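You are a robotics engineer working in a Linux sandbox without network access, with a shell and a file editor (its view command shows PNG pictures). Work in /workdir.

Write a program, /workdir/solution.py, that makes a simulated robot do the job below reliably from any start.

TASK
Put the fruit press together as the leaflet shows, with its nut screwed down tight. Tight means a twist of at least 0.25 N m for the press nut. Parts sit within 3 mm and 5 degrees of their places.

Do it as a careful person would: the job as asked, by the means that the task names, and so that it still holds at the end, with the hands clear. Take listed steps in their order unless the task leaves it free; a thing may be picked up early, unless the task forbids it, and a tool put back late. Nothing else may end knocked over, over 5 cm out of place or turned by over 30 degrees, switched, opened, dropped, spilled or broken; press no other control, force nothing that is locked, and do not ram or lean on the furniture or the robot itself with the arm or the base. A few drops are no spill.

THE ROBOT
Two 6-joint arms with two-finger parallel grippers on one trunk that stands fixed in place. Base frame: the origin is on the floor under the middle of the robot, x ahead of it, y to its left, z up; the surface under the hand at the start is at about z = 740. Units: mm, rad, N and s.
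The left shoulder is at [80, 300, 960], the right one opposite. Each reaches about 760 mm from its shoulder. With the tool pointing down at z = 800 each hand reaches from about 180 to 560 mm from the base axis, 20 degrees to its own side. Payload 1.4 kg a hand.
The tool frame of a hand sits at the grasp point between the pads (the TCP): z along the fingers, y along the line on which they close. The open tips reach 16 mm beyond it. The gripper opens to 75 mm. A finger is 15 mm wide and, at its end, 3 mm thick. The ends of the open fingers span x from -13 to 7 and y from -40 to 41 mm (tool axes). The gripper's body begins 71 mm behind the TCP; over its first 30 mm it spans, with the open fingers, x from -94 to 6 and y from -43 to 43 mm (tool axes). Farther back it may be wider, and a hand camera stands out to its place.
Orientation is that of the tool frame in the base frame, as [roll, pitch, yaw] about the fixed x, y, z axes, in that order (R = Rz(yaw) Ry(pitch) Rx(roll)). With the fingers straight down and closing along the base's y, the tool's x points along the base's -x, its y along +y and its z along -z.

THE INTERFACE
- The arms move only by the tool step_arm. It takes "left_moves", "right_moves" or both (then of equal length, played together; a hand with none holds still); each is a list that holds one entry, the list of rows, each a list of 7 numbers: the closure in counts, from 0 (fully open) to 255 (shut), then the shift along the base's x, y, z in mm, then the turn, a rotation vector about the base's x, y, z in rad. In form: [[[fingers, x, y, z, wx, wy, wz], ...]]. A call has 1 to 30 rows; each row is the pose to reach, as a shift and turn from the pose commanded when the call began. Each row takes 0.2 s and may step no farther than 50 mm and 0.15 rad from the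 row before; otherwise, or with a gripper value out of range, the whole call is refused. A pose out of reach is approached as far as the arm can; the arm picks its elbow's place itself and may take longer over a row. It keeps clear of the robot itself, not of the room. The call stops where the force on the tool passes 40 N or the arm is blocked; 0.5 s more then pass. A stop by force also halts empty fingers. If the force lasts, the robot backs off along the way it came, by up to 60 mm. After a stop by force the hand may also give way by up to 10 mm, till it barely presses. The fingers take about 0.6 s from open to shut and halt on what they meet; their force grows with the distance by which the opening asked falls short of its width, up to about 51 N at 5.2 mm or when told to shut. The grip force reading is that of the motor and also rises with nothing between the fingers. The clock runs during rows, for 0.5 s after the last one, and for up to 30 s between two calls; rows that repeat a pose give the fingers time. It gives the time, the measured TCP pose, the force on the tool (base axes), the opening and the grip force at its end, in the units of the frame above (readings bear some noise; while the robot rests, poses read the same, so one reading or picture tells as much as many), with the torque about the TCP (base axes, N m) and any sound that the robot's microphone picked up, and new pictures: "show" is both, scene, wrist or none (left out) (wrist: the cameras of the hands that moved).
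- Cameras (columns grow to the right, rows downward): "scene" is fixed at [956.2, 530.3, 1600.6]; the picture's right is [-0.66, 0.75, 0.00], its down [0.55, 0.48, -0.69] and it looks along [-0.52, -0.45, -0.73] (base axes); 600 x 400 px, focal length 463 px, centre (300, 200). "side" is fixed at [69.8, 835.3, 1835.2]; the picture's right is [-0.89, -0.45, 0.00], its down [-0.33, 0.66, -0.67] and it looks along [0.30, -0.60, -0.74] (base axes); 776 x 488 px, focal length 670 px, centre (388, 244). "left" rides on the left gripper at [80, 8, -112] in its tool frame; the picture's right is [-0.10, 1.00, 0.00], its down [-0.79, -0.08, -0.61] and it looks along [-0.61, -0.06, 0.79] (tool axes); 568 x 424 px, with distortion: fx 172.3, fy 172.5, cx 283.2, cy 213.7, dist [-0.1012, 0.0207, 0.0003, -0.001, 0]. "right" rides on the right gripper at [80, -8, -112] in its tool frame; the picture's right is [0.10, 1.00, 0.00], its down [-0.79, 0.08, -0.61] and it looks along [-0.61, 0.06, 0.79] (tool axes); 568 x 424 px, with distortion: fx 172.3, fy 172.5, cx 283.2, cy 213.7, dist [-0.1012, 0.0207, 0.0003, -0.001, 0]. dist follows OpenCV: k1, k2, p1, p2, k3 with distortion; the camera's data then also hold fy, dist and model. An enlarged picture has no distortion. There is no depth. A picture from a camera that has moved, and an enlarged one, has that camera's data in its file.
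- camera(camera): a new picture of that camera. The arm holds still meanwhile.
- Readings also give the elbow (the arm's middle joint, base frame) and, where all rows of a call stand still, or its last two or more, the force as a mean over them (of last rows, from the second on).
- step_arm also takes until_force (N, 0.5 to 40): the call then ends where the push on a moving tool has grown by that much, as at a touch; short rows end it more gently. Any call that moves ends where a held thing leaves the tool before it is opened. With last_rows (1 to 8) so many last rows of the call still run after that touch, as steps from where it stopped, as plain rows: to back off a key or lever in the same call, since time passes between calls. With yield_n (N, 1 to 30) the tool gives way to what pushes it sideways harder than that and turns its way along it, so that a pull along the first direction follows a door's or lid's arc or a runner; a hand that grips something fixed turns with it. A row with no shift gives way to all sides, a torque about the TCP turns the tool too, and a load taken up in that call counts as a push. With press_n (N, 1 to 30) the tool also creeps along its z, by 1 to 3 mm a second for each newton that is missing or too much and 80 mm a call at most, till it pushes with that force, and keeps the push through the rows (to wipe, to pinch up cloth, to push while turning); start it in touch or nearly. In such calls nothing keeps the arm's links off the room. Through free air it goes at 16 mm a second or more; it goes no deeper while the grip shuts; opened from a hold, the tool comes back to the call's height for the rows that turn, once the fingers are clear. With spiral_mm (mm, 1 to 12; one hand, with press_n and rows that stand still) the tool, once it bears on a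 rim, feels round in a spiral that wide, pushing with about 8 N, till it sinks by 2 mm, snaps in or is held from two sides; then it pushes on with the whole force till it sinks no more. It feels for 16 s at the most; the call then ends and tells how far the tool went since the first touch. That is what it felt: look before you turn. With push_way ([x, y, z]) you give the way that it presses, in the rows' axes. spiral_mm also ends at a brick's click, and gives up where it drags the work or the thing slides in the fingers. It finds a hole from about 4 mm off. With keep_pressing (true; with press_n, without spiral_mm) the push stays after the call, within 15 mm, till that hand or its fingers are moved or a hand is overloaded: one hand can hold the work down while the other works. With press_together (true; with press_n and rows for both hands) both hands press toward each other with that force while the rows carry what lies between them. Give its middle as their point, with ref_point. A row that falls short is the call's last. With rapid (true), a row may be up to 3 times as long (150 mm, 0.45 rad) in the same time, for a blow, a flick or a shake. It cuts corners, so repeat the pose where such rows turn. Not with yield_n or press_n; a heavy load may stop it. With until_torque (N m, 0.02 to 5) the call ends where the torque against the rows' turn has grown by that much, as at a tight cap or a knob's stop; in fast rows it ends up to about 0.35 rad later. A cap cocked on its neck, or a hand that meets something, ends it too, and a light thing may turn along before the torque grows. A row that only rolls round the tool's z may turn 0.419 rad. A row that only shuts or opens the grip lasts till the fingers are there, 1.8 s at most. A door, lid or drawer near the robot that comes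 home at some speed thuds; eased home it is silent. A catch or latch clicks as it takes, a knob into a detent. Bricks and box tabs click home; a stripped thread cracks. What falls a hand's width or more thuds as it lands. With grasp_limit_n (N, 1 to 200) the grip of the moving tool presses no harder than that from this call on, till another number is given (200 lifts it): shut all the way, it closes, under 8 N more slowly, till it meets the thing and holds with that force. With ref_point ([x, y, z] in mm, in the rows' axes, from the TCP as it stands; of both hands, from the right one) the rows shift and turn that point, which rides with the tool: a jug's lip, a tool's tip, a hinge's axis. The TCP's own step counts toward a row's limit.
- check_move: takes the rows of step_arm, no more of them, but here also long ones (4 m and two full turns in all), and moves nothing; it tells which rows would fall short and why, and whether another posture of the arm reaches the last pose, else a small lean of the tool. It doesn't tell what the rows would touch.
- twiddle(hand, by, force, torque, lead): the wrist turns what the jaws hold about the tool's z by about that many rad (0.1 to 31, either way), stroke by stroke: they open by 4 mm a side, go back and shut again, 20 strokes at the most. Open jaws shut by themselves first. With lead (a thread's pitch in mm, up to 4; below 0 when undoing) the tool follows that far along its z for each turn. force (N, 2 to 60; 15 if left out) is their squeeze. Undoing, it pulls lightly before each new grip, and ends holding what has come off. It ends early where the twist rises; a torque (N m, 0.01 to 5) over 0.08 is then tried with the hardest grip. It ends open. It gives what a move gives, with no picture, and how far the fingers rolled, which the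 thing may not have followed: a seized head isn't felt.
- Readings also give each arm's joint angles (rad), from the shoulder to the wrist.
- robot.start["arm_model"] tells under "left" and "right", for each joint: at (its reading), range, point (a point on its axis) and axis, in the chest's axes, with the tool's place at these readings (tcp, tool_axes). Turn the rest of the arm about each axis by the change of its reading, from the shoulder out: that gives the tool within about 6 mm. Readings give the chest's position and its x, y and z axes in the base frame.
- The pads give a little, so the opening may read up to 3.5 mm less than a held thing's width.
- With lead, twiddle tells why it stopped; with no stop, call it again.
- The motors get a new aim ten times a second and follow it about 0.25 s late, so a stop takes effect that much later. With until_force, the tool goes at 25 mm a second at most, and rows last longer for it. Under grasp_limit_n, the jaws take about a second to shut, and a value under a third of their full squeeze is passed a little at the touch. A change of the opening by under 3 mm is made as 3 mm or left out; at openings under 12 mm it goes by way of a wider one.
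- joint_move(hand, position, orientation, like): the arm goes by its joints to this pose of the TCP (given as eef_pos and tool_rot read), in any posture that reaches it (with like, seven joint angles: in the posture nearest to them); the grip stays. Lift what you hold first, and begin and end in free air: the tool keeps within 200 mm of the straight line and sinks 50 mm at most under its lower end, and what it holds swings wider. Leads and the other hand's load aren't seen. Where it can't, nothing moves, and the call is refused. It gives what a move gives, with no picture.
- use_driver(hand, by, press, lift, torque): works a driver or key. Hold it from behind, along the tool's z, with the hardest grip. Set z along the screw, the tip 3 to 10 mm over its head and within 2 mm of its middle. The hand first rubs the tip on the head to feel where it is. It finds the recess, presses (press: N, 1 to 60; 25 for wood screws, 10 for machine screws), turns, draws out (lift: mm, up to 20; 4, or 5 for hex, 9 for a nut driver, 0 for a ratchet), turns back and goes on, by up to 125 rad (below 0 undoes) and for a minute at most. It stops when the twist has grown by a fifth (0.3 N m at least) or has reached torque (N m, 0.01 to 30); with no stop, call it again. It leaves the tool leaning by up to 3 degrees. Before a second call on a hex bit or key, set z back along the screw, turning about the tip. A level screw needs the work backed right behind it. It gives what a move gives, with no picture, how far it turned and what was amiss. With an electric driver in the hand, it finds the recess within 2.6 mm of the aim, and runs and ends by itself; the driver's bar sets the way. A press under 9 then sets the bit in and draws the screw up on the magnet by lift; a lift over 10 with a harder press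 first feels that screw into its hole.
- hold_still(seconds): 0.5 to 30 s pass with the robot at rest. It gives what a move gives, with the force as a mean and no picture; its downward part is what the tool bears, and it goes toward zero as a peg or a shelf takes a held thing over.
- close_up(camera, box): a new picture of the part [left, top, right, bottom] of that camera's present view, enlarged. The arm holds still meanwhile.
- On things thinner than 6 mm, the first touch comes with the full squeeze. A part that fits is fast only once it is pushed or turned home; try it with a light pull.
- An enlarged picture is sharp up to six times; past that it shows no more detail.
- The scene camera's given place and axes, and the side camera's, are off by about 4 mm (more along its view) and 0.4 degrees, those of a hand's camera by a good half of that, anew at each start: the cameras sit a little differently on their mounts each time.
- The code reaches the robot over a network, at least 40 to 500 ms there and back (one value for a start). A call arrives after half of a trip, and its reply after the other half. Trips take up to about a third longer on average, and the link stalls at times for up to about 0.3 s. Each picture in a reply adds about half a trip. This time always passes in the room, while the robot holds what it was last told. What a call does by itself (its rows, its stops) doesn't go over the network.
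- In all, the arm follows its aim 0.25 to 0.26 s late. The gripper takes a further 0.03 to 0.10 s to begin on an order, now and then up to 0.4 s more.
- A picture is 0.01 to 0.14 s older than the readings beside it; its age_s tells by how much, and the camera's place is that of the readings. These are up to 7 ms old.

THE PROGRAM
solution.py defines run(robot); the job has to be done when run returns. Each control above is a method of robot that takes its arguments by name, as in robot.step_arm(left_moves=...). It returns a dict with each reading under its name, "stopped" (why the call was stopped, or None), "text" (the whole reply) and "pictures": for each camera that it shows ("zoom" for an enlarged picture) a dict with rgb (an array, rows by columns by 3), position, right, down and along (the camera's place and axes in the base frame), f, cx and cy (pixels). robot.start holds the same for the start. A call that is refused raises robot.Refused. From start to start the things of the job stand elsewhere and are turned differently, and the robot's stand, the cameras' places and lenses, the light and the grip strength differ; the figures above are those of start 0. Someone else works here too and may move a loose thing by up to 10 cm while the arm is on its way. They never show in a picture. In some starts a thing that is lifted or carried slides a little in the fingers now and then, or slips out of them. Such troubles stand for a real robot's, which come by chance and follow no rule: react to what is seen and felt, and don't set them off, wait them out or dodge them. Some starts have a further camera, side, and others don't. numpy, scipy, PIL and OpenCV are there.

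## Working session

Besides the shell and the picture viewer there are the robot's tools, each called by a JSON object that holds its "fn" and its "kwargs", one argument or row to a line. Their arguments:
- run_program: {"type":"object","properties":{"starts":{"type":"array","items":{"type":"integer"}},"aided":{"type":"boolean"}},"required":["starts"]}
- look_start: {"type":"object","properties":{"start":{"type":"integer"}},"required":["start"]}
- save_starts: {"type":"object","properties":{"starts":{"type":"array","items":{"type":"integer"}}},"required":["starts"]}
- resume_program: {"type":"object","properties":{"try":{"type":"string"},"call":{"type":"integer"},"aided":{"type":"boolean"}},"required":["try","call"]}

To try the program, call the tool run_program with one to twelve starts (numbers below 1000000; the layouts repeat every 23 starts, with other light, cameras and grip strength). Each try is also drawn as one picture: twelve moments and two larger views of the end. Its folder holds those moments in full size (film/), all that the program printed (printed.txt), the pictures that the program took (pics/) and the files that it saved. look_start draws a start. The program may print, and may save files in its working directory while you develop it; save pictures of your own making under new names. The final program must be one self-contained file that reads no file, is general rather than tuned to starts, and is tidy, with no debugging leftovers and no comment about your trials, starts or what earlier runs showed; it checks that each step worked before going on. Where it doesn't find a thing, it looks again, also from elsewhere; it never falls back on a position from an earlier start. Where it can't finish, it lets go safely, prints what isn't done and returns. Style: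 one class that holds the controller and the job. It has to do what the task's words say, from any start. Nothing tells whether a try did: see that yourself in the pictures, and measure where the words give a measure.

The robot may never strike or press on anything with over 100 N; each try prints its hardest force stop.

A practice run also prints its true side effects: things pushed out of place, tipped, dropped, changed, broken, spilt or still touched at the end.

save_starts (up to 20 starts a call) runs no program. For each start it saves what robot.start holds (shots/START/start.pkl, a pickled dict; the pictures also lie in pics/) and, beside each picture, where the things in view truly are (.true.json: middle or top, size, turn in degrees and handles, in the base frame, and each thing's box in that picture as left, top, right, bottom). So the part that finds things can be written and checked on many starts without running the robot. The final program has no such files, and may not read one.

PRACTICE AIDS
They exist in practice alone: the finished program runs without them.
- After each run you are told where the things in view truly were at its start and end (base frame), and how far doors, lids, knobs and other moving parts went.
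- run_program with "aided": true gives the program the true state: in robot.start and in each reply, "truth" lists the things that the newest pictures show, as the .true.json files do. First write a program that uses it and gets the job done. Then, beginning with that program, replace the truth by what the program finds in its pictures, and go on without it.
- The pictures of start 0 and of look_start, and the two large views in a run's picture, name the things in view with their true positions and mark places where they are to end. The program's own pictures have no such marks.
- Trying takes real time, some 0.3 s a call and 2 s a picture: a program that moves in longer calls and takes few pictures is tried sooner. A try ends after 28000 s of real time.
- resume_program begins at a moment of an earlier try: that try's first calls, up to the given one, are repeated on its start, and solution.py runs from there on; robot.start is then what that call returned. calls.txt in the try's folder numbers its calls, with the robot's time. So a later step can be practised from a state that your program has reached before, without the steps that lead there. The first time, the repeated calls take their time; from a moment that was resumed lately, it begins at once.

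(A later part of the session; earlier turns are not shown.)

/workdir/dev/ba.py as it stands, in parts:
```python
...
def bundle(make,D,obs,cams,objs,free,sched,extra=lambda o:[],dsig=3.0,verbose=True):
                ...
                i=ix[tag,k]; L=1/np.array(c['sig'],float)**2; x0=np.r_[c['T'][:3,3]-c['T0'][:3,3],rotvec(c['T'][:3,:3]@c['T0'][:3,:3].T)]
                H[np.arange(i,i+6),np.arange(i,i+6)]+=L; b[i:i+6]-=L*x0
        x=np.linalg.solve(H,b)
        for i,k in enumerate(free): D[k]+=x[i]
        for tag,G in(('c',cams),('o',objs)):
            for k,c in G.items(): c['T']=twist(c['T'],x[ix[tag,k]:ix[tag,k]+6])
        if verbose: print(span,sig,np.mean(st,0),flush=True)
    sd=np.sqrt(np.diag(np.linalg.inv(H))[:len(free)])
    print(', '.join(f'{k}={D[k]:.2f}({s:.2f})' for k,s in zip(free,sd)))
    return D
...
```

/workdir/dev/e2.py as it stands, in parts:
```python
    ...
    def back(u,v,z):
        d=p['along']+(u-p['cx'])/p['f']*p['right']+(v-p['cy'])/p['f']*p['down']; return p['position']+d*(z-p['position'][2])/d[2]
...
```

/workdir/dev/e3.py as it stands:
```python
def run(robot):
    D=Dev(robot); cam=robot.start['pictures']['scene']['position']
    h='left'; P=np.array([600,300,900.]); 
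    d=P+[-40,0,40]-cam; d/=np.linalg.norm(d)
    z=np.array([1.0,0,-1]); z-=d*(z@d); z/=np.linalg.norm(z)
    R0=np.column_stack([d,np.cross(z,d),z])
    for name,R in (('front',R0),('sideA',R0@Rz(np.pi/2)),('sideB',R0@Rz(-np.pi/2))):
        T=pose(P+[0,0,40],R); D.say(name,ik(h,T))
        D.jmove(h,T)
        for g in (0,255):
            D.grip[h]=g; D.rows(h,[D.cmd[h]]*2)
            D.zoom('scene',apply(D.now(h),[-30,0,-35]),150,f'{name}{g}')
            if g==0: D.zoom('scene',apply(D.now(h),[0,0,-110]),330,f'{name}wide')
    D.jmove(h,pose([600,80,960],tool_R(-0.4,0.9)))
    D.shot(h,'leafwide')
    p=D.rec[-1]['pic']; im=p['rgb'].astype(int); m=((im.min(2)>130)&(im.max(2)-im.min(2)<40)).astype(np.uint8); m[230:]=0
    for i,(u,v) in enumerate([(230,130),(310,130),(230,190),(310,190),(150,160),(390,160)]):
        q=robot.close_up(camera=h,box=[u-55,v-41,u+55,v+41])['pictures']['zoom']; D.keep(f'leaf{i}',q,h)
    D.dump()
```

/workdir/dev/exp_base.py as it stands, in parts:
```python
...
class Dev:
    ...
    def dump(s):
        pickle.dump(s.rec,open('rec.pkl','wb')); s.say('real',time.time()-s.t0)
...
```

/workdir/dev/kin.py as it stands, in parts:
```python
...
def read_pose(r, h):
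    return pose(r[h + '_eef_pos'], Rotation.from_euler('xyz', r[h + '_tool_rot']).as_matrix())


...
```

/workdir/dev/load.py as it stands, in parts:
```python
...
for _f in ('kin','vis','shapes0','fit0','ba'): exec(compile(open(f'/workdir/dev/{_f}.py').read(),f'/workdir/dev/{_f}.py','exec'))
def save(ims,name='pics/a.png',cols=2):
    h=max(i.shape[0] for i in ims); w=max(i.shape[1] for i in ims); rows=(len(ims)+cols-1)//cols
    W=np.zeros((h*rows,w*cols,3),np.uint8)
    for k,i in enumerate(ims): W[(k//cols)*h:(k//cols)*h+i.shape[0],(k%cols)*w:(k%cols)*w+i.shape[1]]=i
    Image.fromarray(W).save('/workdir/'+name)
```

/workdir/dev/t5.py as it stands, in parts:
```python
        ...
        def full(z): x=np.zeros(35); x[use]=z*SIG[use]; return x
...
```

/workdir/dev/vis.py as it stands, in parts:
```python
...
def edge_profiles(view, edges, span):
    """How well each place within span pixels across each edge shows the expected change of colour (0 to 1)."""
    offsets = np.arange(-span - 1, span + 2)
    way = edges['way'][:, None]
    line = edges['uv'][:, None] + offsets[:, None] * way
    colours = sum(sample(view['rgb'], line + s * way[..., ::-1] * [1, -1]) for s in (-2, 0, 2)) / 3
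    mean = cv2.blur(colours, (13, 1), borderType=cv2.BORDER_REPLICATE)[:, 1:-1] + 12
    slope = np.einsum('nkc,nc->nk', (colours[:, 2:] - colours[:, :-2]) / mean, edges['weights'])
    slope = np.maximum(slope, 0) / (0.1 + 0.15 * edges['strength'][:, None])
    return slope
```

View /workdir/pics/c2_c.png

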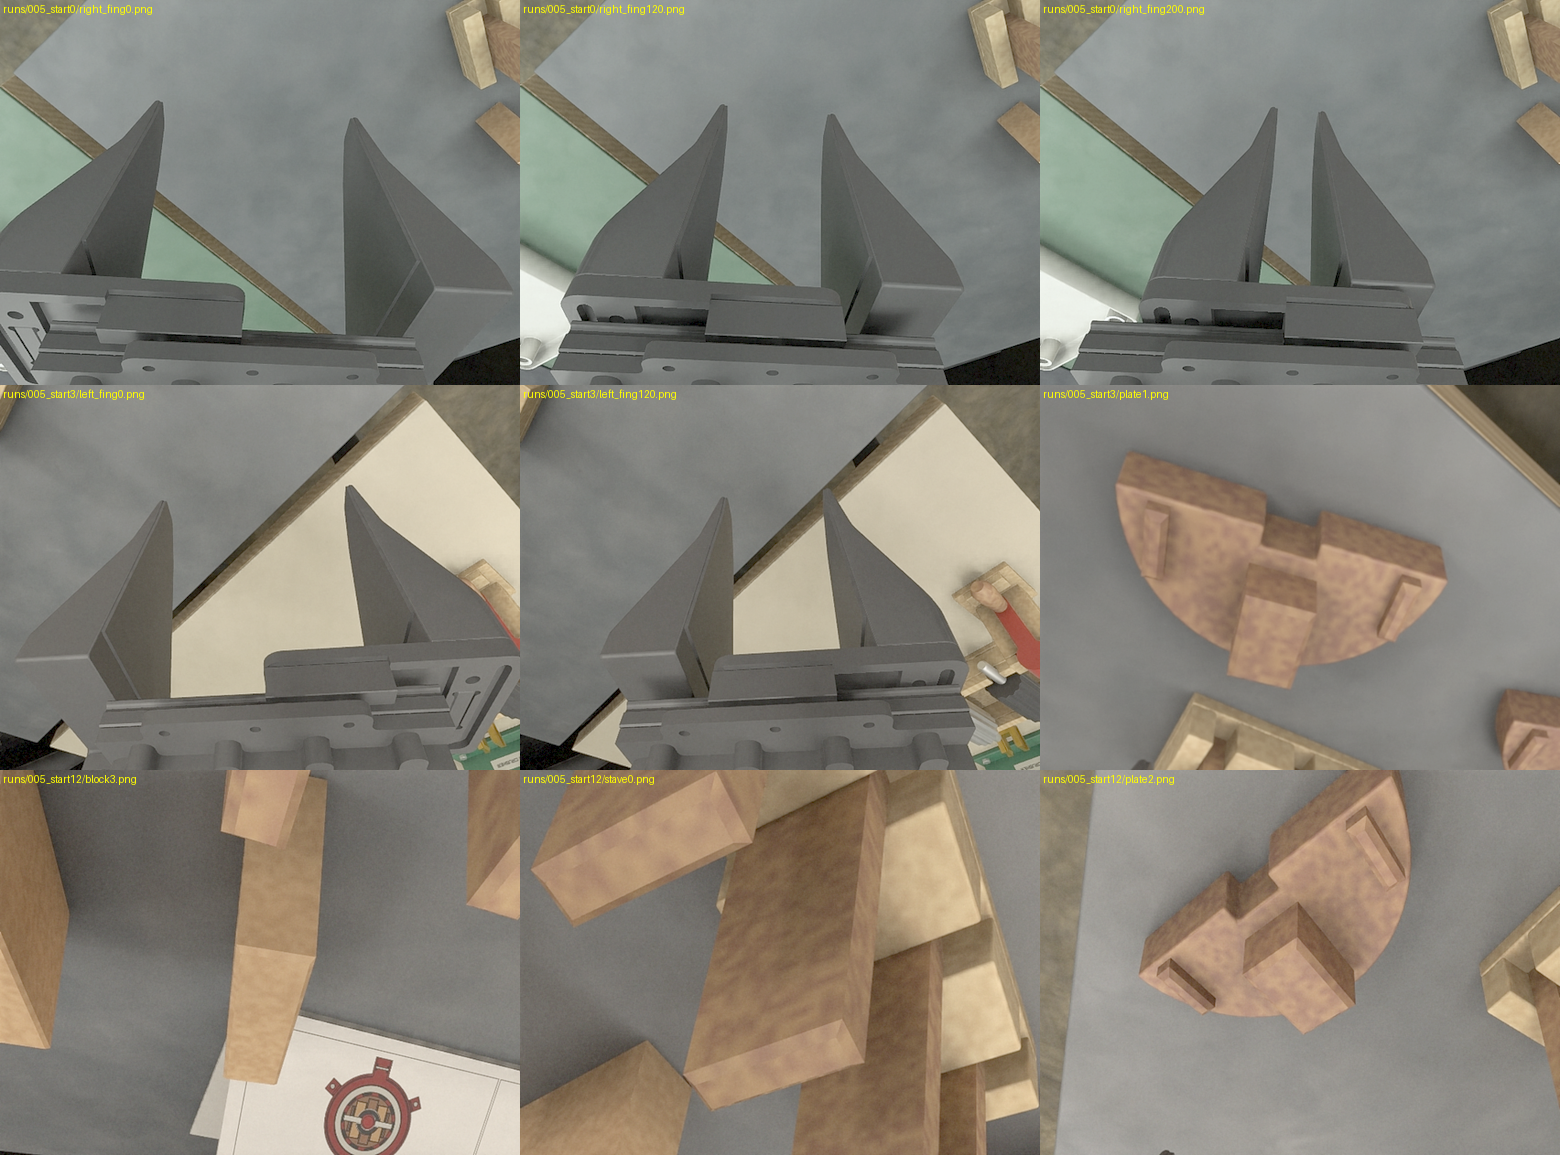

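```bash
mkdir -p /workdir/src && cd /workdir/src && cat > a_geo.py <<'E'
"""Assembles the fruit press as its leaflet shows and screws its nut down tight.

Every part is found by fitting its model to the edges in the pictures. The bolted base is the landmark against which
the arms and cameras are calibrated. Lengths are in mm, angles in rad, poses are 4 x 4 matrices in the base frame.
"""
from types import SimpleNamespace

import cv2
import numpy as np
from scipy.spatial.transform import Rotation

BENCH_Z = 740.0
UP = np.array([0.0, 0.0, 1.0])


# ---------------------------------------------------------------------------------------------------- geometry

def unit(v):
    v = np.asarray(v, float)
    return v / np.maximum(np.linalg.norm(v, axis=-1, keepdims=True), 1e-12)


def rot(v):
    angle = np.linalg.norm(v)
    x, y, z = np.divide(v, max(angle, 1e-12))
    K = np.array([[0, -z, y], [z, 0, -x], [-y, x, 0]])
    return np.eye(3) + np.sin(angle) * K + (1 - np.cos(angle)) * K @ K


def rotvec(R):
    return Rotation.from_matrix(R).as_rotvec()


def about(axis, angle):
    """Turns about the x, y or z axis (0, 1, 2); the angle may be an array."""
    R = np.zeros(np.shape(angle) + (3, 3))
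    i, j = (axis + 1) % 3, (axis + 2) % 3
    R[..., axis, axis] = 1
    R[..., i, i] = R[..., j, j] = np.cos(angle)
    R[..., j, i] = np.sin(angle)
    R[..., i, j] = -R[..., j, i]
    return R


def pose(p=(0, 0, 0), R=np.eye(3)):
    T = np.zeros(np.broadcast_shapes(np.shape(p)[:-1], np.shape(R)[:-2]) + (4, 4))
    T[..., :3, :3], T[..., :3, 3], T[..., 3, 3] = R, p, 1
    return T


def standing(x=0.0, y=0.0, z=0.0, yaw=0.0):
    return pose([x, y, z], about(2, yaw))


def inv(T):
    return pose(-T[:3, :3].T @ T[:3, 3], T[:3, :3].T)


def apply(T, points):
    return np.asarray(points, float) @ T[:3, :3].T + T[:3, 3]


def shifted(T, shift):
    return pose(shift) @ T


def twist(T, x):
    """T shifted by x[:3] and turned by x[3:] about its own origin, in base axes."""
    return pose(T[:3, 3] + x[:3], rot(x[3:]) @ T[:3, :3])


def offset(T, origin):
    """The twist that takes origin to T."""
    return np.r_[T[:3, 3] - origin[:3, 3], rotvec(T[:3, :3] @ origin[:3, :3].T)]


def yaw_of(T):
    return np.arctan2(T[1, 0], T[0, 0])


def tilt_of(T):
    return np.arccos(np.clip(T[2, 2], -1, 1))


def doubt(shift, rise, tilt, turn):
    """Covariance of a pose from its spreads in the plane, in height, in tilt and about the vertical."""
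    return np.diag(np.square([shift, shift, rise, tilt, tilt, turn]))


# -------------------------------------------------------------------------------------------------------- arms

SIDE = {'left': 1.0, 'right': -1.0}
SHOULDER = {hand: np.array([60, 300 * side, 960]) for hand, side in SIDE.items()}
UPPER_ARM, FOREARM, WRIST = 264.0, 252.23, 74.0
TCP_FROM_WRIST = np.array([44.0, 0.0, 166.3])
DOWNWARD = np.diag([-1.0, 1.0, -1.0])
JOINT_LOW = np.array([-2.5, -1.536, 0.24, -1.536, -1.536, -2.059])
JOINT_HIGH = np.array([2.5, 2.059, 3.054, 1.536, 1.536, 2.059])
GRAVITY = np.array([0, 0, -9.81])


def chain(hand, q, stretch=(0.0, 0.0)):
    """Tool pose, a point on each joint's axis, and the axes; q may hold many postures."""
    q = np.moveaxis(q, -1, 0)
    turn = about(2, q[0])
    out, across = turn[..., 0], turn[..., 1]

    def link(length, rise):
        return length * (np.cos(rise)[..., None] * out + np.sin(rise)[..., None] * UP)

    lean = np.pi - q[1] - q[2] - q[3]
    shoulder = SHOULDER[hand] + 20 * out
    elbow = shoulder + link(UPPER_ARM + stretch[0], np.pi / 2 - q[1])
    hinge = elbow + link(FOREARM + stretch[1], 1.811 - q[1] - q[2])
    wrist = hinge + link(WRIST, lean - np.pi / 2)
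    leaned = turn @ about(1, -lean)
    R = leaned @ about(0, q[4]) @ about(2, q[5]) @ DOWNWARD
    points = np.stack([shoulder - 20 * out, shoulder, elbow, hinge, wrist, wrist], -2)
    axes = np.stack([turn[..., 2], across, across, across, leaned[..., 0], -R[..., 2]], -2)
    return pose(wrist + R @ TCP_FROM_WRIST, R), points, axes


def forward(hand, q):
    return chain(hand, q)[0]


def inverse(hand, T):
    """Joint angles for tool poses, and the room left to the nearest limit in rad (below 0: out of reach)."""
    R = T[..., :3, :3]
    wrist = T[..., :3, 3] - R @ TCP_FROM_WRIST - SHOULDER[hand]
    turn = np.arctan2(wrist[..., 1], wrist[..., 0])
    M = about(2, -turn) @ R @ DOWNWARD
    lean = np.arctan2(-M[..., 0, 2], M[..., 2, 2])
    x = np.hypot(wrist[..., 0], wrist[..., 1]) - 20 - WRIST * np.sin(lean)
    z = wrist[..., 2] + WRIST * np.cos(lean)
    straightness = (x * x + z * z - UPPER_ARM ** 2 - FOREARM ** 2) / (2 * UPPER_ARM * FOREARM)
    bend = np.arccos(np.clip(straightness, -1, 1))
    rise = np.arctan2(z, x) + np.arctan2(FOREARM * np.sin(bend), UPPER_ARM + FOREARM * np.cos(bend))
    q1, q2 = np.pi / 2 - rise, 1.811 - np.pi / 2 + bend
    q = np.stack([turn, q1, q2, np.pi - q1 - q2 - lean, np.arcsin(np.clip(-M[..., 1, 2], -1, 1)),
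                  np.arctan2(M[..., 1, 0], M[..., 1, 1])], -1)
    room = np.minimum(q - JOINT_LOW, JOINT_HIGH - q).min(-1)
    return q, np.minimum(room, 3 * (0.97 - straightness))


def joint_torques(hand, q, point, force):
    """Torques (N m) that a force at a point on the tool puts on the joints."""
    _, points, axes = chain(hand, q)
    return (np.cross(point - points, force) * axes).sum(1) / 1000


def weight_torques(hand, q, load):
    """Torques of the arm's own weight and of a load (kg) in its fingers."""
    T, points, axes = chain(hand, q)
    centres = [points[1:3].mean(0), points[2:4].mean(0), points[3:5].mean(0), points[4],
               apply(T, [-44, 0, -100]), T[:3, 3]]
    masses = np.array([1.47, 0.98, 0.47, 0.4, 0.75, load])
    carried = np.array([1, 2, 3, 4, 5, 5])[:, None] >= np.arange(6)
    moments = (np.cross(np.array(centres)[:, None] - points, GRAVITY) * axes).sum(-1) / 1000
    return masses @ (moments * carried)


# What parts the true tool from the read one: the joints' offsets, their sag under weight, their play, the links'
# lengths, the shoulder's place and the camera's seat.
ARM_TYPICAL = np.r_[np.zeros(6), np.radians([0.04, 0.03, 0.25, 0.9]), np.radians([0.2, 0.05, 0.04]), np.zeros(11)]
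ARM_SPREAD = np.r_[np.radians([0.7, 0.8, 0.8, 2.5, 2.5, 3.5]), np.radians([0.04, 0.06, 0.1, 0.3]),
                   np.radians([0.05, 0.04, 0.03]), [3.0, 3.0], [3.0, 3.0, 3.0], [2.0, 2.0, 4.0], np.radians([0.25] * 3)]


def true_tool(hand, q, aim, load, errors):
    angles = q + errors[:6]
    angles[1:5] += errors[6:10] * weight_torques(hand, q, load)[1:5]
    angles[[0, 4, 5]] -= errors[10:13] * np.tanh((aim - q)[[0, 4, 5]] / 0.003)
    return shifted(chain(hand, angles, errors[13:15])[0], errors[15:18])


def camera_seat(nominal, errors):
    return nominal @ pose(errors[18:21], rot(errors[21:24]))
E
cat > b_solid.py <<'E'


# ------------------------------------------------------------------------------------------------------ shapes

# How each material's upper face looks against the bench: log brightness, log red/green, log green/blue.
BENCH, RED, OAK, BEECH, PINE, STEEL, IRON, RUBBER = range(8)
LOOKS = np.array([[0, 0, 0], [-0.45, 1.3, 0.1], [0.1, 0.42, 0.33], [0.35, 0.38, 0.5], [0.4, 0.2, 0.5],
                  [0.6, 0, 0.05], [-0.6, 0, 0], [-0.6, 0, 0]])
CHANNELS = np.array([[0.3, 0.6, 0.1], [1, -1, 0], [0, 1, -1]])
TRUST = np.array([1.0, 4.0, 3.0])


def new_shape(corners=(), planes=(), looks=(), marks=(), mark_looks=(), rods=()):
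    """Convex solids (corners, planes, looks), marks on their edges (place, tangent, the two faces' normals) and
    places on round sides (rods), whose outline depends on the eye."""
    return SimpleNamespace(corners=list(corners), planes=list(planes), looks=list(looks), rods=list(rods),
                           marks=np.reshape(marks, (-1, 4, 3)), mark_looks=np.array(mark_looks, int), packed=None)


def join(shapes):
    return new_shape(**{key: [item for shape in shapes for item in getattr(shape, key)]
                        for key in ('corners', 'planes', 'looks', 'marks', 'mark_looks', 'rods')})


def moved(shape, T):
    R, p = T[:3, :3], T[:3, 3]
    marks = shape.marks @ R.T
    marks[:, 0] += p
    planes = [np.column_stack([f[:, :3] @ R.T, f[:, 3] + f[:, :3] @ R.T @ p]) for f in shape.planes]
    return new_shape([apply(T, c) for c in shape.corners], planes, shape.looks, marks, shape.mark_looks,
                     [(T @ rod[0],) + rod[1:] for rod in shape.rods])


def around(shape, count):
    return join([moved(shape, standing(yaw=2 * np.pi * k / count)) for k in range(count)])


def plain(shape):
    return new_shape(shape.corners, shape.planes, shape.looks)


def only_marks(shape, keep=slice(None)):
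    return new_shape(marks=shape.marks[keep], mark_looks=shape.mark_looks[keep])


def level(xy, z):
    return np.column_stack([xy, np.full(len(xy), float(z))])


def rect(x0, x1, y0, y1, inset=0.0):
    return [(x0 + inset, y0 + inset), (x1 - inset, y0 + inset), (x1 - inset, y1 - inset), (x0 + inset, y1 - inset)]


def loft(rings, look, step=3.0):
    """A convex solid through stacked counter-clockwise polygons."""
    rings = np.array(rings, float)
    n = rings.shape[1]
    after = np.roll(rings, -1, 1)
    sides = unit(np.cross(after[:-1] - rings[1:], after[1:] - rings[:-1]))
    low, high = (unit(np.cross(r - r.mean(0), np.roll(r, -1, 0) - r.mean(0)).sum(0)) for r in (rings[0], rings[-1]))
    bands = np.concatenate([np.tile(-low, (1, n, 1)), sides, np.tile(high, (1, n, 1))])
    normals = np.vstack([-low, high, sides.reshape(-1, 3)])
    normals = normals[np.sort(np.unique(normals.round(3) + 0.0, axis=0, return_index=True)[1])]
    edges = [(rings[k, i], after[k, i], bands[k, i], bands[k + 1, i]) for k in range(len(rings)) for i in range(n)]
    edges += [(rings[k, i], rings[k + 1, i], sides[k, i - 1], sides[k, i]) for k in range(len(sides)) for i in range(n)]
    marks = []
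    for a, b, n1, n2 in edges:
        count = int(np.linalg.norm(b - a) / step + 0.4) if n1 @ n2 < 0.97 else 0
        marks += [[a + (b - a) * (j + 0.7) / (count + 0.4), unit(b - a), n1, n2] for j in range(count)]
    corners = rings.reshape(-1, 3)
    planes = np.column_stack([normals, (corners @ normals.T).max(0)])
    return new_shape([corners], [planes], [look], marks, [look] * len(marks))


def box(x0, x1, y0, y1, z0, z1, look, top=None, foot=None, step=3.0):
    """A box; top and foot are (inset, height) of the bevels there."""
    rings = [(foot[0], z0), (0, z0 + foot[1])] if foot else [(0, z0)]
    rings += [(0, z1 - top[1]), (top[0], z1)] if top else [(0, z1)]
    return loft([level(rect(x0, x1, y0, y1, inset), z) for inset, z in rings], look, step)


def lathe(profile, look, span=(0, 2 * np.pi), step=3.0):
    """A convex (radius, height) outline, counter-clockwise, turned about z."""
    profile = np.array(profile, float)
    run = np.roll(profile, -1, 0) - profile
    out = unit(np.column_stack([run[:, 1], -run[:, 0]]))
    arc = span[1] - span[0]

    def turned(rz, a):
        return np.stack(np.broadcast_arrays(rz[..., 0] * np.cos(a), rz[..., 0] * np.sin(a), rz[..., 1]), -1)

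    if profile[:, 0].min() > 0:
        cuts = np.linspace(*span, int(arc * np.sqrt(profile[:, 0].max()) / 1.7) + 2)
        solids = [[turned(profile, b), turned(profile, a)] for a, b in zip(cuts, cuts[1:])]
    else:
        solids = [[turned(p, np.linspace(0, 2 * np.pi, 16, endpoint=False)) for p in profile if p[0] > 0]]
    marks, rods = [], []
    for i, p in enumerate(profile):
        count = int(p[0] * arc / step)
        a = span[0] + arc * (np.arange(count) + 0.5) / max(count, 1)
        marks += list(np.stack([turned(p, a), turned(np.array([1.0, 0]), a + np.pi / 2),
                                turned(out[i - 1], a), turned(out[i], a)], 1))
        count = int(np.linalg.norm(run[i]) / step + 0.4) if out[i, 0] > 0.3 else 0
        rods += [(np.eye(4), p + run[i] * (j + 0.7) / (count + 0.4), out[i], look) for j in range(count)]
    return join([loft(rings, look, np.inf) for rings in solids]
                + [new_shape(marks=marks, mark_looks=[look] * len(marks), rods=rods)])


def packed(shape):
    """The solids of a shape as arrays: faces, middles and bounding radii."""
    if shape.packed is None:
        most = max(len(f) for f in shape.planes)
        faces = np.array([np.vstack([f] + [f[:1]] * (most - len(f))) for f in shape.planes])
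        middles = np.array([(c.min(0) + c.max(0)) / 2 for c in shape.corners])
        radii = np.array([np.linalg.norm(c - m, axis=1).max() for c, m in zip(shape.corners, middles)])
        shape.packed = faces, middles, radii
    return shape.packed


def cast(shape, eye, rays):
    """Distance, face normal and look of what unit rays from the eye first hit."""
    faces, middles, radii = packed(shape)
    reach, normal, look = np.full(len(rays), np.inf), np.zeros((len(rays), 3)), np.zeros(len(rays), int)
    to = middles - eye
    i, k = np.nonzero((to ** 2).sum(1) - np.maximum(rays @ to.T, 0) ** 2 < radii ** 2)
    if len(i):
        slope = np.einsum('nfc,nc->nf', faces[k, :, :3], rays[i])
        slope[np.abs(slope) < 1e-9] = 1e-9
        t = (faces[:, :, 3] - faces[:, :, :3] @ eye)[k] / slope
        enter = np.where(slope < 0, t, -np.inf)
        face, enter = enter.argmax(1), enter.max(1)
        hits = np.nonzero((enter > 0) & (enter < np.where(slope > 0, t, np.inf).min(1)))[0]
        hits = hits[np.argsort(-enter[hits])]
        reach[i[hits]], normal[i[hits]] = enter[hits], faces[k[hits], face[hits], :3]
        look[i[hits]] = np.array(shape.looks)[k[hits]]
    return reach, normal, look


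def marks_from(shape, eye):
    """The edge marks of a shape, with those on the outlines of its round sides as seen from the eye."""
    marks, looks = [shape.marks], list(shape.mark_looks)
    for T, (r, z), (nr, nz), look in shape.rods:
        e = (eye - T[:3, 3]) @ T[:3, :3]
        swing = np.arccos(np.clip((r * nr + (z - e[2]) * nz) / (nr * np.hypot(e[0], e[1]) + 1e-9), -1, 1))
        for way in (1, -1):
            a, b = np.arctan2(e[1], e[0]) + way * swing, way * 0.3
            mark = np.array([[r * np.cos(a), r * np.sin(a), z], [-nz * np.cos(a), -nz * np.sin(a), nr],
                             [nr * np.cos(a - b), nr * np.sin(a - b), nz], [nr * np.cos(a + b), nr * np.sin(a + b), nz]])
            mark = mark @ T[:3, :3].T
            mark[0] += T[:3, 3]
            marks.append(mark[None])
            looks.append(look)
    return np.concatenate(marks), np.array(looks, int)
E
cat > d_vision.py <<'E'


# ------------------------------------------------------------------------------------------------------ vision

def new_view(picture):
    """A picture as a pinhole view: colours, lens and the camera's pose."""
    rgb, f = picture['rgb'], picture['f']
    centre = np.array([picture['cx'], picture['cy']]) - 0.5
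    if picture.get('dist') is not None:
        lens, straight = (np.array([[f, 0, centre[0]], [0, fy, centre[1]], [0, 0, 1]]) for fy in (picture['fy'], f))
        rgb = cv2.undistort(rgb, lens, np.array(picture['dist'], float), None, straight)
    axes = Rotation.from_matrix(np.column_stack([picture['right'], picture['down'], picture['along']])).as_matrix()
    return SimpleNamespace(rgb=cv2.GaussianBlur(rgb.astype(np.float32), (0, 0), 0.7), f=f, centre=centre,
                           size=np.array(rgb.shape[1::-1]), camera=pose(picture['position'], axes), slopes={},
                           screens=[])


def project(view, points):
    P = apply(inv(view.camera), points)
    return view.centre + view.f * P[..., :2] / np.maximum(P[..., 2:], 1e-3), P[..., 2]


def sample(image, uv):
    flat = uv.reshape(-1, 2).astype(np.float32)
    padded = np.vstack([flat, np.zeros((1000 - len(flat) % 1000, 2), np.float32)]).reshape(-1, 1000, 2)
    got = cv2.remap(image, padded, None, cv2.INTER_LINEAR, borderMode=cv2.BORDER_REPLICATE)
    return got.reshape(-1, *image.shape[2:])[:len(flat)].reshape(uv.shape[:-1] + image.shape[2:])


def visible_edges(view, shape, T, others):
    """The marks of a shape at T that the view shows among other (shape, pose) pairs, each with its place in the
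    picture, the way out across it, and the change of colour to be expected that way."""
    eye, R = view.camera[:3, 3], T[:3, :3]
    marks, looks = marks_from(shape, apply(inv(T), eye))
    P, tangent, n1, n2 = apply(T, marks[:, 0]), marks[:, 1] @ R.T, marks[:, 2] @ R.T, marks[:, 3] @ R.T
    ray = unit(P - eye)
    f1, f2 = -(n1 * ray).sum(1), -(n2 * ray).sum(1)
    swap = (f2 > f1)[:, None]
    n1, n2, f1, f2 = np.where(swap, n2, n1), np.where(swap, n1, n2), np.maximum(f1, f2), np.minimum(f1, f2)
    uv, depth = project(view, P)
    keep = (f1 > 0.02) & (depth > 20) & (uv > 4).all(1) & (uv < view.size - 5).all(1)
    keep &= (np.abs((tangent * ray).sum(1)) < 0.97) & (((n1 * n2).sum(1) < 0.8) | (f2 < 0))
    index = np.nonzero(keep)[0]
    P, uv, tangent, n1, n2, f2, ray, looks = (a[keep] for a in (P, uv, tangent, n1, n2, f2, ray, looks))
    beyond = np.cross(tangent, n1)
    across = unit(np.cross(tangent, ray))
    across *= np.sign((across * beyond).sum(1) * (beyond * n2).sum(1))[:, None]
    aim = P + 0.5 * np.where((f2 > 0)[:, None], unit(n1 + n2), across) - eye
    length, aim = np.linalg.norm(aim, axis=1), unit(aim)
    reach = np.maximum((BENCH_Z - eye[2]) / np.minimum(aim[:, 2], -1e-6), length)
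    normal, look = np.tile(UP, (len(P), 1)), np.full(len(P), BENCH)
    for other, S in [(shape, T)] + others + view.screens:
        t, n, seen = cast(other, (eye - S[:3, 3]) @ S[:3, :3], aim @ S[:3, :3])
        nearer = t < reach
        reach[nearer], normal[nearer], look[nearer] = t[nearer], n[nearer] @ S[:3, :3].T, seen[nearer]
    crease = f2 > 0.03
    normal[crease], look[crease] = n2[crease], looks[crease]
    change = LOOKS[look] - LOOKS[looks]
    change[:, 0] += 0.6 * (np.maximum(normal[:, 2], -0.3) - np.maximum(n1[:, 2], -0.3))
    strength = np.sqrt(change ** 2 @ TRUST)
    keep = (reach > length - np.where(crease, 0.3, 1.6)) & (strength > 0.2)
    index, P, uv, across, tangent, change, strength = (a[keep] for a in (index, P, uv, across, tangent, change, strength))
    way = unit(project(view, P + 0.5 * tangent)[0] - uv)[:, ::-1] * [1, -1]
    way *= np.sign((way * (project(view, P + 0.5 * across)[0] - uv)).sum(1, keepdims=True))
    return SimpleNamespace(index=index, local=marks[index, 0], uv=uv, way=way,
                           weights=change * TRUST / (strength * (0.1 + 0.15 * strength))[:, None])


def pixel_motion(view, points, origin):
    """How points move in the picture (n x 2 x 6) when they are twisted about the origin."""
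    Q = apply(inv(view.camera), points)
    slant = np.concatenate([np.tile(np.eye(2), (len(Q), 1, 1)), -(Q[:, :2] / Q[:, 2:])[..., None]], 2)
    shift = slant @ view.camera[:3, :3].T * (view.f / Q[:, 2])[:, None, None]
    return np.concatenate([shift, np.cross((points - origin)[:, None], shift)], 2)


def edge_peaks(view, edges, span):
    """Places within span pixels across each edge that show its change of colour, and how well (0 to 1)."""
    way = edges.way[:, None]
    line = edges.uv[:, None] + np.arange(-span - 2, span + 3)[:, None] * way
    colours = sum(sample(view.rgb, line + s * way[..., ::-1] * [1, -1]) for s in (-2, 0, 2)) / 3
    mean = cv2.blur(colours, (13, 1), borderType=cv2.BORDER_REPLICATE)[:, 1:-1] + 12
    slope = np.einsum('nkc,nc->nk', (colours[:, 2:] - colours[:, :-2]) / mean, edges.weights @ CHANNELS)
    a, b, c = slope[:, :-2], slope[:, 1:-1], slope[:, 2:]
    places = np.arange(-span, span + 1) + np.clip(0.5 * (a - c) / np.minimum(a - 2 * b + c, -1e-6), -0.5, 0.5)
    return places, np.where((b >= a) & (b > c) & (b > 0.15), b ** 2 / (b ** 2 + 0.5), 0)


def nearest_peaks(places, scores, expected, spread):
    weights = scores * np.exp(-0.5 * ((places - expected[:, None]) / spread) ** 2)
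    total = weights.sum(1)
    return (weights * places).sum(1) / np.maximum(total, 1e-9), total / (total + 0.15)


def agreement(view, edges, uv, blur):
    """For each placing uv (placings x marks x 2) of the edges, how well the blurred picture bears them out."""
    if blur not in view.slopes:
        shades = cv2.GaussianBlur(np.log(view.rgb + 12) @ CHANNELS.T.astype(np.float32), (0, 0), blur)
        view.slopes[blur] = [cv2.Sobel(shades, -1, 1 - k, k) * (blur / 8) for k in (0, 1)]
    slope = sum(np.einsum('pnc,nc->pn', sample(view.slopes[blur][k], uv), edges.weights * edges.way[:, k:k + 1])
                for k in (0, 1))
    slope = np.maximum(slope, 0) ** 2
    return (slope / (slope + 0.5)).mean(1)


def thinned(edges, most):
    keep = np.linspace(0, len(edges.uv) - 1, min(most, len(edges.uv))).astype(int)
    return SimpleNamespace(**{key: value[keep] for key, value in vars(edges).items()})


def rough_fit(views, shape, T, cov, others):
    """The likeliest pose of a shape within its doubt, by trying many in ever narrower rounds."""
    root = np.linalg.cholesky(cov)
    seen = [(view, thinned(visible_edges(view, shape, T, others), 200)) for view in views]
    seen = [(view, e, pixel_motion(view, apply(T, e.local), T[:3, 3]) @ root) for view, e in seen if len(e.uv) > 5]
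    if not seen:
        return T
    pixels = np.concatenate([motion.reshape(-1, 6) for _, _, motion in seen])
    power, ways = np.linalg.eigh(pixels.T @ pixels * 2 / len(pixels))
    power = np.sqrt(np.maximum(power, 1e-9))
    rng = np.random.default_rng(0)
    best = np.zeros((1, 6))
    for blur, reach in ((8, np.inf), (4, 8), (2, 4)) if power.max() > 16 else ((4, np.inf), (2, 4)):
        draws = rng.normal(size=(3000 if reach == np.inf else 1200, 6)) * np.minimum(1.3, reach / power) @ ways.T
        draws = np.vstack([best, best[rng.integers(len(best), size=len(draws))] + draws])
        scores = sum(agreement(view, e, e.uv + np.einsum('nak,pk->pna', motion, draws), blur)
                     for view, e, motion in seen) / len(seen) - 0.003 * (draws ** 2).sum(1)
        best = draws[np.argsort(-scores)[:20]]
    return twist(T, root @ best[0])


def fit(views, shape, prior, cov, others, rough=True):
    """Fits a shape to the edges in the views. Gives its pose, what the edges tell about that pose (information), the
    share of its marks that they bear out (support) and the count of those in view."""
    T = rough_fit(views, shape, prior, cov, others) if rough else prior
    stiffness = np.linalg.inv(cov)
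    information, support = np.zeros((6, 6)), np.zeros(0)
    for span, spreads in ((12, (5, 4, 3)), (7, (3, 2, 2)), (4, (1.5, 1.2, 1.2, 1.2))):
        seen = [(view, visible_edges(view, shape, T, others)) for view in views]
        seen = [(view, e, edge_peaks(view, e, span)) for view, e in seen if len(e.uv) > 3]
        for spread in np.repeat(spreads, 2) if seen else ():
            rows, misses, support = [], [], []
            for view, e, peaks in seen:
                points = apply(T, e.local)
                expected = ((project(view, points)[0] - e.uv) * e.way).sum(1)
                found, weight = nearest_peaks(*peaks, expected, spread)
                rows.append(np.einsum('na,nak->nk', e.way, pixel_motion(view, points, T[:3, 3])))
                misses.append(found - expected)
                support.append(weight)
            rows, misses, support = np.vstack(rows), np.concatenate(misses), np.concatenate(support)
            weighted = rows.T * support / (2 * spread) ** 2
            information = weighted @ rows
            T = twist(T, np.linalg.solve(information + stiffness, 1.3 * weighted @ misses - stiffness @ offset(T, prior)))
    return SimpleNamespace(pose=T, information=information, support=support.sum() / (len(support) + 3),
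                           count=len(support))
E
cat > ../dev/dims.py <<'E'
DIM=dict(
 base=dict(Ro=102.33,Rob=100.4,Ri=98.11,Rib=95.23,bot=40.1,floor=44.12,rim=64.14,sp_o=19.44,sp_i=15.78,sp_x=135.27,sp_top=63.95,sl_a=109.07,sl_b=112.96,sl_c=117.88,sl_d=121.79,sl_y=11.03,sl_top=64,sch=1.2,schd=2.5,
  iw0=57.87,iw1=61.92,ow0=72.45,ow1=77.57,iww=11,oww=11,wtop=65.5,ch=1.2,chd=2.5,d0=64.5,d1=74.07,dw0=3.5,dw1=6.1,dch=1.2,dtop=65.5,rib_w=1.94,rib_h=53,rib0=8.93,rch=1.2,sr=8.16,stop=162.15,stip=164.58,stipr=4.4,thr=98.72,fo=126.1,fw=13.6,fh=4.4),
 stave=dict(t=5,w=16.5,h=100,ch=2,chd=3),
 block=dict(t=12,w=40,h=66),
 plate=dict(R=56,g=3,h=22,nw=10,nd=11,k0=17,k1=50,kw=11,kh=42,c0=8,c1=33,cy0=38,cy1=44,chh=28,ch=1.2,chd=2),
 rack=dict(L=102,W=24,b=8,h=28,gap=5.6,W2=24,L2=102),
 holder=dict(X=18,Y=22,b=4,h=16,gap=2.2),
 strainer=dict(t=1.5,w=15,h=42,z0=4),
 nut=dict(r=15,h=42,r2=12,ch=3,bz=30,br=5,bl=55),
 collar=dict(R=27.5,t=8,r=17,h=16,hole=9),
 hoop=dict(ri=62,ro=77,rb=79.5,h=23,t=3,k=10,rk=77.5),
 finger=dict(**{f'f{i}':v for i,v in enumerate((5,7,7,7,7))},**{f'b{i}':v for i,v in enumerate((-11,-15,-24,-40,-62))},**{f'i{i}':v for i,v in enumerate((0,0,0,.5,1))},**{f'o{i}':v for i,v in enumerate((2.5,3.5,5,13,24))}),
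)
NS=SimpleNamespace
def mk_base(D):
    d=NS(**D); gap=.165
    wall=lathe([(d.Rib,d.floor),(d.Rob-2,d.bot),(d.Rob,d.bot),(d.Ro,d.rim),(d.Ri,d.rim)],RED,(gap-np.pi,np.pi-gap),4)
    S=[plain(wall),only_marks(wall,(wall.marks[:,0,2]>60)|(np.hypot(*wall.marks[:,0,:2].T)>d.Rob-1)),plain(lathe([(0,d.bot),(100,d.bot),(100,d.floor),(0,d.floor)],RED)),box(-d.sp_x,-95,-d.sp_o+.1,d.sp_o-.1,d.bot,d.floor,RED)]
    for s in (0,1):
        yy=lambda a,b:(a,b) if s else (-b,-a)
        S+=[box(-d.sp_x,-98,*yy(d.sp_i,d.sp_o),d.floor,d.sp_top,RED),box(-d.sl_b,-d.sl_a,*yy(d.sl_y,d.sp_i),d.floor,d.sl_top,RED,(d.sch,d.schd)),box(-d.sl_d,-d.sl_c,*yy(d.sl_y,d.sp_i),d.floor,d.sl_top,RED,(d.sch,d.schd)),box(-d.rib_w,d.rib_w,*yy(d.rib0,58),d.floor,d.rib_h,RED,(d.rch,d.chd))]
    pocket=join([box(d.iw0,d.iw1,-d.iww,d.iww,d.floor,d.wtop,RED,(d.ch,d.chd)),box(d.ow0,d.ow1,-d.oww,d.oww,d.floor,d.wtop,RED,(d.ch,d.chd))])
    f=np.array([(d.d0,-d.dw0),(d.d1,-d.dw1),(d.d1,d.dw1),(d.d0,d.dw0)]); t=f+d.dch*np.array([(1,1),(-1,1),(-1,-1),(1,-1)])
    S.append(around(join([moved(pocket,standing(yaw=np.pi/10)),loft([level(f,d.floor),level(f,d.dtop-d.chd),level(t,d.dtop)],RED)]),10))
    foot=box(95,d.fo,-d.fw,d.fw,0,d.fh,RED); S.append(around(join([plain(foot),only_marks(foot,foot.marks[:,0,0]>110)]),3))
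    S.append(lathe([(0,d.thr),(d.sr,d.thr),(d.sr,d.stop),(d.stipr,d.stip),(0,d.stip)],STEEL)); S.append(plain(lathe([(0,d.floor),(d.sr,d.floor),(d.sr,d.thr),(0,d.thr)],RED)))
    return join(S)
def mk_stave(D):
    d=NS(**D); return box(-d.t,d.t,-d.w,d.w,0,d.h,OAK,(d.ch,d.chd),(d.ch,d.chd))
def mk_block(D):
    d=NS(**D); return box(-d.t,d.t,-d.w,d.w,0,d.h,BEECH)
def mk_plate(D):
    d=NS(**D); a=np.arccos(d.g/d.R)*np.linspace(-1,1,31); arc=np.column_stack([np.cos(a),np.sin(a)])*d.R
    notch=[(d.g,d.nw),(d.nd,d.nw),(d.nd,-d.nw),(d.g,-d.nw)]
    prism=lambda xy,step=np.inf: loft([level(np.array(xy),0),level(np.array(xy),d.h)],OAK,step)
    S=[only_marks(prism([*arc,*notch],3.0)),prism([*arc[:15:2],notch[2],notch[3]][:8]+[(arc[14,0],-d.nw),notch[3]][1:]),prism([notch[0],*arc[16::2]]),prism([notch[2],*arc[12:19:3],notch[1]])]
    S[1]=prism([*arc[:13:2],(54.9,-d.nw),notch[3]]); S[2]=prism([notch[0],(54.9,d.nw),*arc[18::2]]); S[3]=prism([notch[2],(54.9,-d.nw),(d.R,0),(54.9,d.nw),notch[1]])
    S+=[box(d.k0,d.k1,-d.kw,d.kw,d.h,d.kh,OAK),box(d.c0,d.c1,d.cy0,d.cy1,d.h,d.chh,OAK,(d.ch,d.chd)),box(d.c0,d.c1,-d.cy1,-d.cy0,d.h,d.chh,OAK,(d.ch,d.chd))]
    return join(S)
def mk_rack(D,full=True):
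    d=NS(**D); xs=42*np.arange(-2,3); lo=[-d.L2,*(xs+d.gap)]; hi=[*(xs-d.gap),d.L2]
    S=[box(-d.L,d.L,-d.W,d.W,0,d.b,PINE)]+[box(a,b,-d.W2,d.W2,d.b,d.h,PINE) for a,b in zip(lo,hi)]
    return join(S+[moved(mk_stave(DIM['stave']),standing(x,0,8)) for x in xs if full])
def mk_holder(D):
    d=NS(**D); return join([box(-d.X,d.X,-d.Y,d.Y,0,d.b,PINE),box(-d.X,-d.gap,-d.Y,d.Y,d.b,d.h,PINE),box(d.gap,d.X,-d.Y,d.Y,d.b,d.h,PINE)])
def mk_strainer(D):
    d=NS(**D); return box(-d.t,d.t,-d.w,d.w,d.z0,d.h,STEEL,step=2)
def mk_nut(D):
    d=NS(**D); bar=moved(lathe([(0,14),(d.br,14),(d.br,d.bl),(0,d.bl)],STEEL),pose([0,0,d.bz],about(1,np.pi/2)))
    return join([lathe([(0,0),(d.r,0),(d.r,d.h-d.ch),(d.r2,d.h),(0,d.h)],RED),around(bar,2)])
def mk_collar(D):
    d=NS(**D); hub=lathe([(d.hole,0),(d.r,0),(d.r,d.h),(d.hole,d.h)],IRON); fl=lathe([(d.r-1,0),(d.R,0),(d.R,d.t),(d.r-1,d.t)],IRON)
    return join([hub,fl])
def mk_hoop(D):
    d=NS(**D); lip=lathe([(d.ri,d.h-d.t),(d.ro-3,d.h-d.t),(d.ro-3,d.h),(d.ri,d.h)],STEEL); sk=lathe([(d.rb-3,0),(d.rb,0),(d.ro,d.h),(d.ro-3,d.h)],STEEL)
    return join([lip,sk])
FZ=(16,10,-2,-20,-42)
def mk_finger(D,opening):
    R=[level(rect(D[f'b{i}'],D[f'f{i}'],opening/2+D[f'i{i}'],opening/2+D[f'o{i}']),z) for i,z in enumerate(FZ)]
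    one=join([loft([R[i+1],R[i]],RUBBER,2.0) for i in range(4)])
    m=one.marks; one=join([plain(one),only_marks(one,np.abs(m[:,1,2])>.1)])
    M=np.diag([1.,-1,1,1]); return join([one,moved(one,M)])
E
cat > ../dev/load2.py <<'E'
import pickle, time, sys, os, json, glob
from PIL import Image
for _f in ('src/a_geo','src/b_solid','src/d_vision','dev/dims','dev/tools'): exec(compile(open(f'/workdir/{_f}.py').read(),f'/workdir/{_f}.py','exec'))
np.set_printoptions(precision=2,suppress=True,linewidth=190)
E
cat > ../dev/tools.py <<'E'
def save(ims,name='pics/a.png',cols=2):
    h=max(i.shape[0] for i in ims); w=max(i.shape[1] for i in ims); rows=(len(ims)+cols-1)//cols
    W=np.zeros((h*rows,w*cols,3),np.uint8)
    for k,i in enumerate(ims): W[(k//cols)*h:(k//cols)*h+i.shape[0],(k%cols)*w:(k%cols)*w+i.shape[1]]=i
    Image.fromarray(W).save('/workdir/'+name)
def read_pose(r,h): return pose(r[h+'_eef_pos'],Rotation.from_euler('xyz',r[h+'_tool_rot']).as_matrix())
def draw(view,items,others=[],k=1.0,gamma=0.7,text=''):
    im=(255*(view.rgb/255)**gamma).astype(np.uint8); im=cv2.resize(im,None,fx=k,fy=k,interpolation=cv2.INTER_CUBIC)
    for i,(shape,T) in enumerate(items):
        E=visible_edges(view,shape,T,others+items[:i]+items[i+1:])
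        if len(E.uv)==0: continue
        w_=nearest_peaks(*edge_peaks(view,E,4),np.zeros(len(E.uv)),1.2)[1]
        for uv,w,g in zip(E.uv,E.way,w_):
            p=(uv+0.5)*k-0.5; t=w[::-1]*[1,-1]*1.0
            cv2.line(im,tuple(np.rint((p-t)*16).astype(int)),tuple(np.rint((p+t)*16).astype(int)),(0,255,255) if g>.4 else (255,0,255),1,cv2.LINE_AA,4)
    cv2.putText(im,text,(3,14),0,.5,(255,255,0))
    return im
def shape_ba(make,D,obs,free,sched=((8,3),(6,2),(5,1.5),(4,1.2),(4,1.2),(4,1.2)),dsig=2.0):
    """obs: dict(view,T,prior,cov,others,[arg]); every obs has its own free pose"""
    D=dict(D); D0=dict(D); n=len(free)
    for span,sig in sched:
        cache={}; H=np.eye(n)/dsig**2; b=-np.array([D[k]-D0[k] for k in free])/dsig**2; back=[]
        for o in obs:
            arg=o.get('arg',())
            if arg not in cache: cache[arg]=make(D,*arg),[make({**D,k:D[k]+1e-4},*arg) for k in free]
            S,Sd=cache[arg]; v=o['view']; T=o['T']; E=visible_edges(v,S,T,o['others'])
            if len(E.uv)<5: o['w']=0; continue
            tgt,w=nearest_peaks(*edge_peaks(v,E,span),np.zeros(len(E.uv)),sig)
            Jp=np.einsum('na,nak->nk',E.way,pixel_motion(v,apply(T,E.local),T[:3,3])); gl=Jp[:,:3]@T[:3,:3]; eye=apply(inv(T),v.camera[:3,3]); Js=[]
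            m0=marks_from(S,eye)[0]
            for s2 in Sd:
                m=marks_from(s2,eye)[0]; dj=((m[E.index,0]-E.local)*gl).sum(1)/1e-4 if len(m)==len(m0) else np.zeros(len(gl))
                Js.append(dj*(np.abs(dj).max()<300))
            Js=np.array(Js).T; W=w/sig**2/4; L=np.linalg.inv(o['cov'])
            A=Jp.T@(Jp*W[:,None])+L; B=Jp.T@(Js*W[:,None]); c=Jp.T@(W*tgt)-L@offset(T,o['prior']); Ai=np.linalg.inv(A)
            H+=Js.T@(Js*W[:,None])-B.T@Ai@B; b+=Js.T@(W*tgt)-B.T@Ai@c; back.append((o,Ai,B,c)); o['w']=w.mean(); o['rms']=np.sqrt((w*tgt**2).sum()/w.sum())
        x=np.linalg.solve(H,b)
        for i,k in enumerate(free): D[k]+=x[i]
        for o,Ai,B,c in back: o['T']=twist(o['T'],Ai@(c-B@x))
    sd=np.sqrt(np.diag(np.linalg.inv(H)))
    print('n',len(back),'w %.2f rms %.2f'%(np.mean([b[0]['w'] for b in back]),np.mean([b[0]['rms'] for b in back])),', '.join(f'{k}={D[k]:.2f}({s:.2f})' for k,s in zip(free,sd)),flush=True)
    return D
E
cat > ../dev/u1.py <<'E'
exec(open('/workdir/dev/load2.py').read())
obs0,cams,objs,D0=pickle.load(open('/tmp/b2.pkl','rb'))
print({k:(v['T'][:3,3],np.degrees(yaw_of(v['T']))) for k,v in objs.items()})
S=mk_base(DIM['base']); obs=[]
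for o in obs0:
    r=o.get('rec')
    if r is None or r['hand'] is None: continue
    v=new_view(r['pic']); v.camera=cams[o['cam']]['T']; T=objs[o['obj']]['T']
    obs.append(dict(view=v,T=T,prior=T,cov=doubt(3,3,.02,.02),others=[],key=o['cam']))
t=time.time()
free=[k for k in DIM['base'] if k not in('Ro','rim')]
D=shape_ba(mk_base,DIM['base'],obs[::2],free,sched=((5,1.5),(4,1.2),(4,1.2),(4,1.2),(4,1.2))); print(time.time()-t)
pickle.dump(D,open('/tmp/dbase.pkl','wb'))
S=mk_base(D); save([draw(o['view'],[(S,o['T'])],k=1.4) for o in obs[2:12:6]],'pics/c2_d.png')
E
cd /workdir && python dev/u1.py
```

```text
{0: (array([517.95, -51.46, 740.  ]), np.float64(0.07561697792993491)), 3: (array([521.61, -47.97, 740.  ]), np.float64(-0.09026462098227195)), 12: (array([519.81, -49.48, 740.  ]), np.float64(-0.016701652946901048))}
n 46 w 0.73 rms 0.56 Rob=100.51(0.07), Ri=98.12(0.04), Rib=95.23(2.00), bot=40.33(0.15), floor=44.17(0.06), sp_o=19.44(0.05), sp_i=15.73(0.06), sp_x=135.33(0.06), sp_top=63.99(0.10), sl_a=108.80(0.10), sl_b=113.03(0.10), sl_c=117.57(0.10), sl_d=121.86(0.10), sl_y=10.88(0.10), sl_top=63.88(0.18), sch=0.96(0.07), schd=1.85(0.43), iw0=57.87(0.04), iw1=61.91(0.03), ow0=72.42(0.04), ow1=77.56(0.03), iww=11.04(0.04), oww=11.00(0.03), wtop=64.73(0.05), ch=-0.05(0.03), chd=-1.28(0.30), d0=65.61(0.05), d1=74.03(0.04), dw0=3.53(0.07), dw1=6.14(0.05), dch=-0.19(0.04), dtop=65.08(0.07), rib_w=2.05(0.06), rib_h=51.75(0.11), rib0=8.75(0.25), rch=0.54(0.08), sr=8.18(0.04), stop=162.17(0.12), stip=164.40(0.88), stipr=4.72(1.59), thr=98.70(0.16), fo=126.20(0.12), fw=13.55(0.09), fh=4.42(0.19)
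20.39103102684021
```

```bash
cd /workdir && python - <<'E'
from PIL import Image
ims=[Image.open(f'runs/005_start{s}/{n}.png').convert('RGB').point(lambda v:255*(v/255)**.6).resize((795,594),Image.LANCZOS) for s,n in((0,'pocket3'),(12,'pocket2'),(3,'spout3'),(0,'pocket2'))]
W=Image.new('RGB',(1590,1188))
for i,im in enumerate(ims): W.paste(im,((i%2)*795,(i//2)*594))
W.save('pics/c2_e.png')
E
```

```text
(no output)
```

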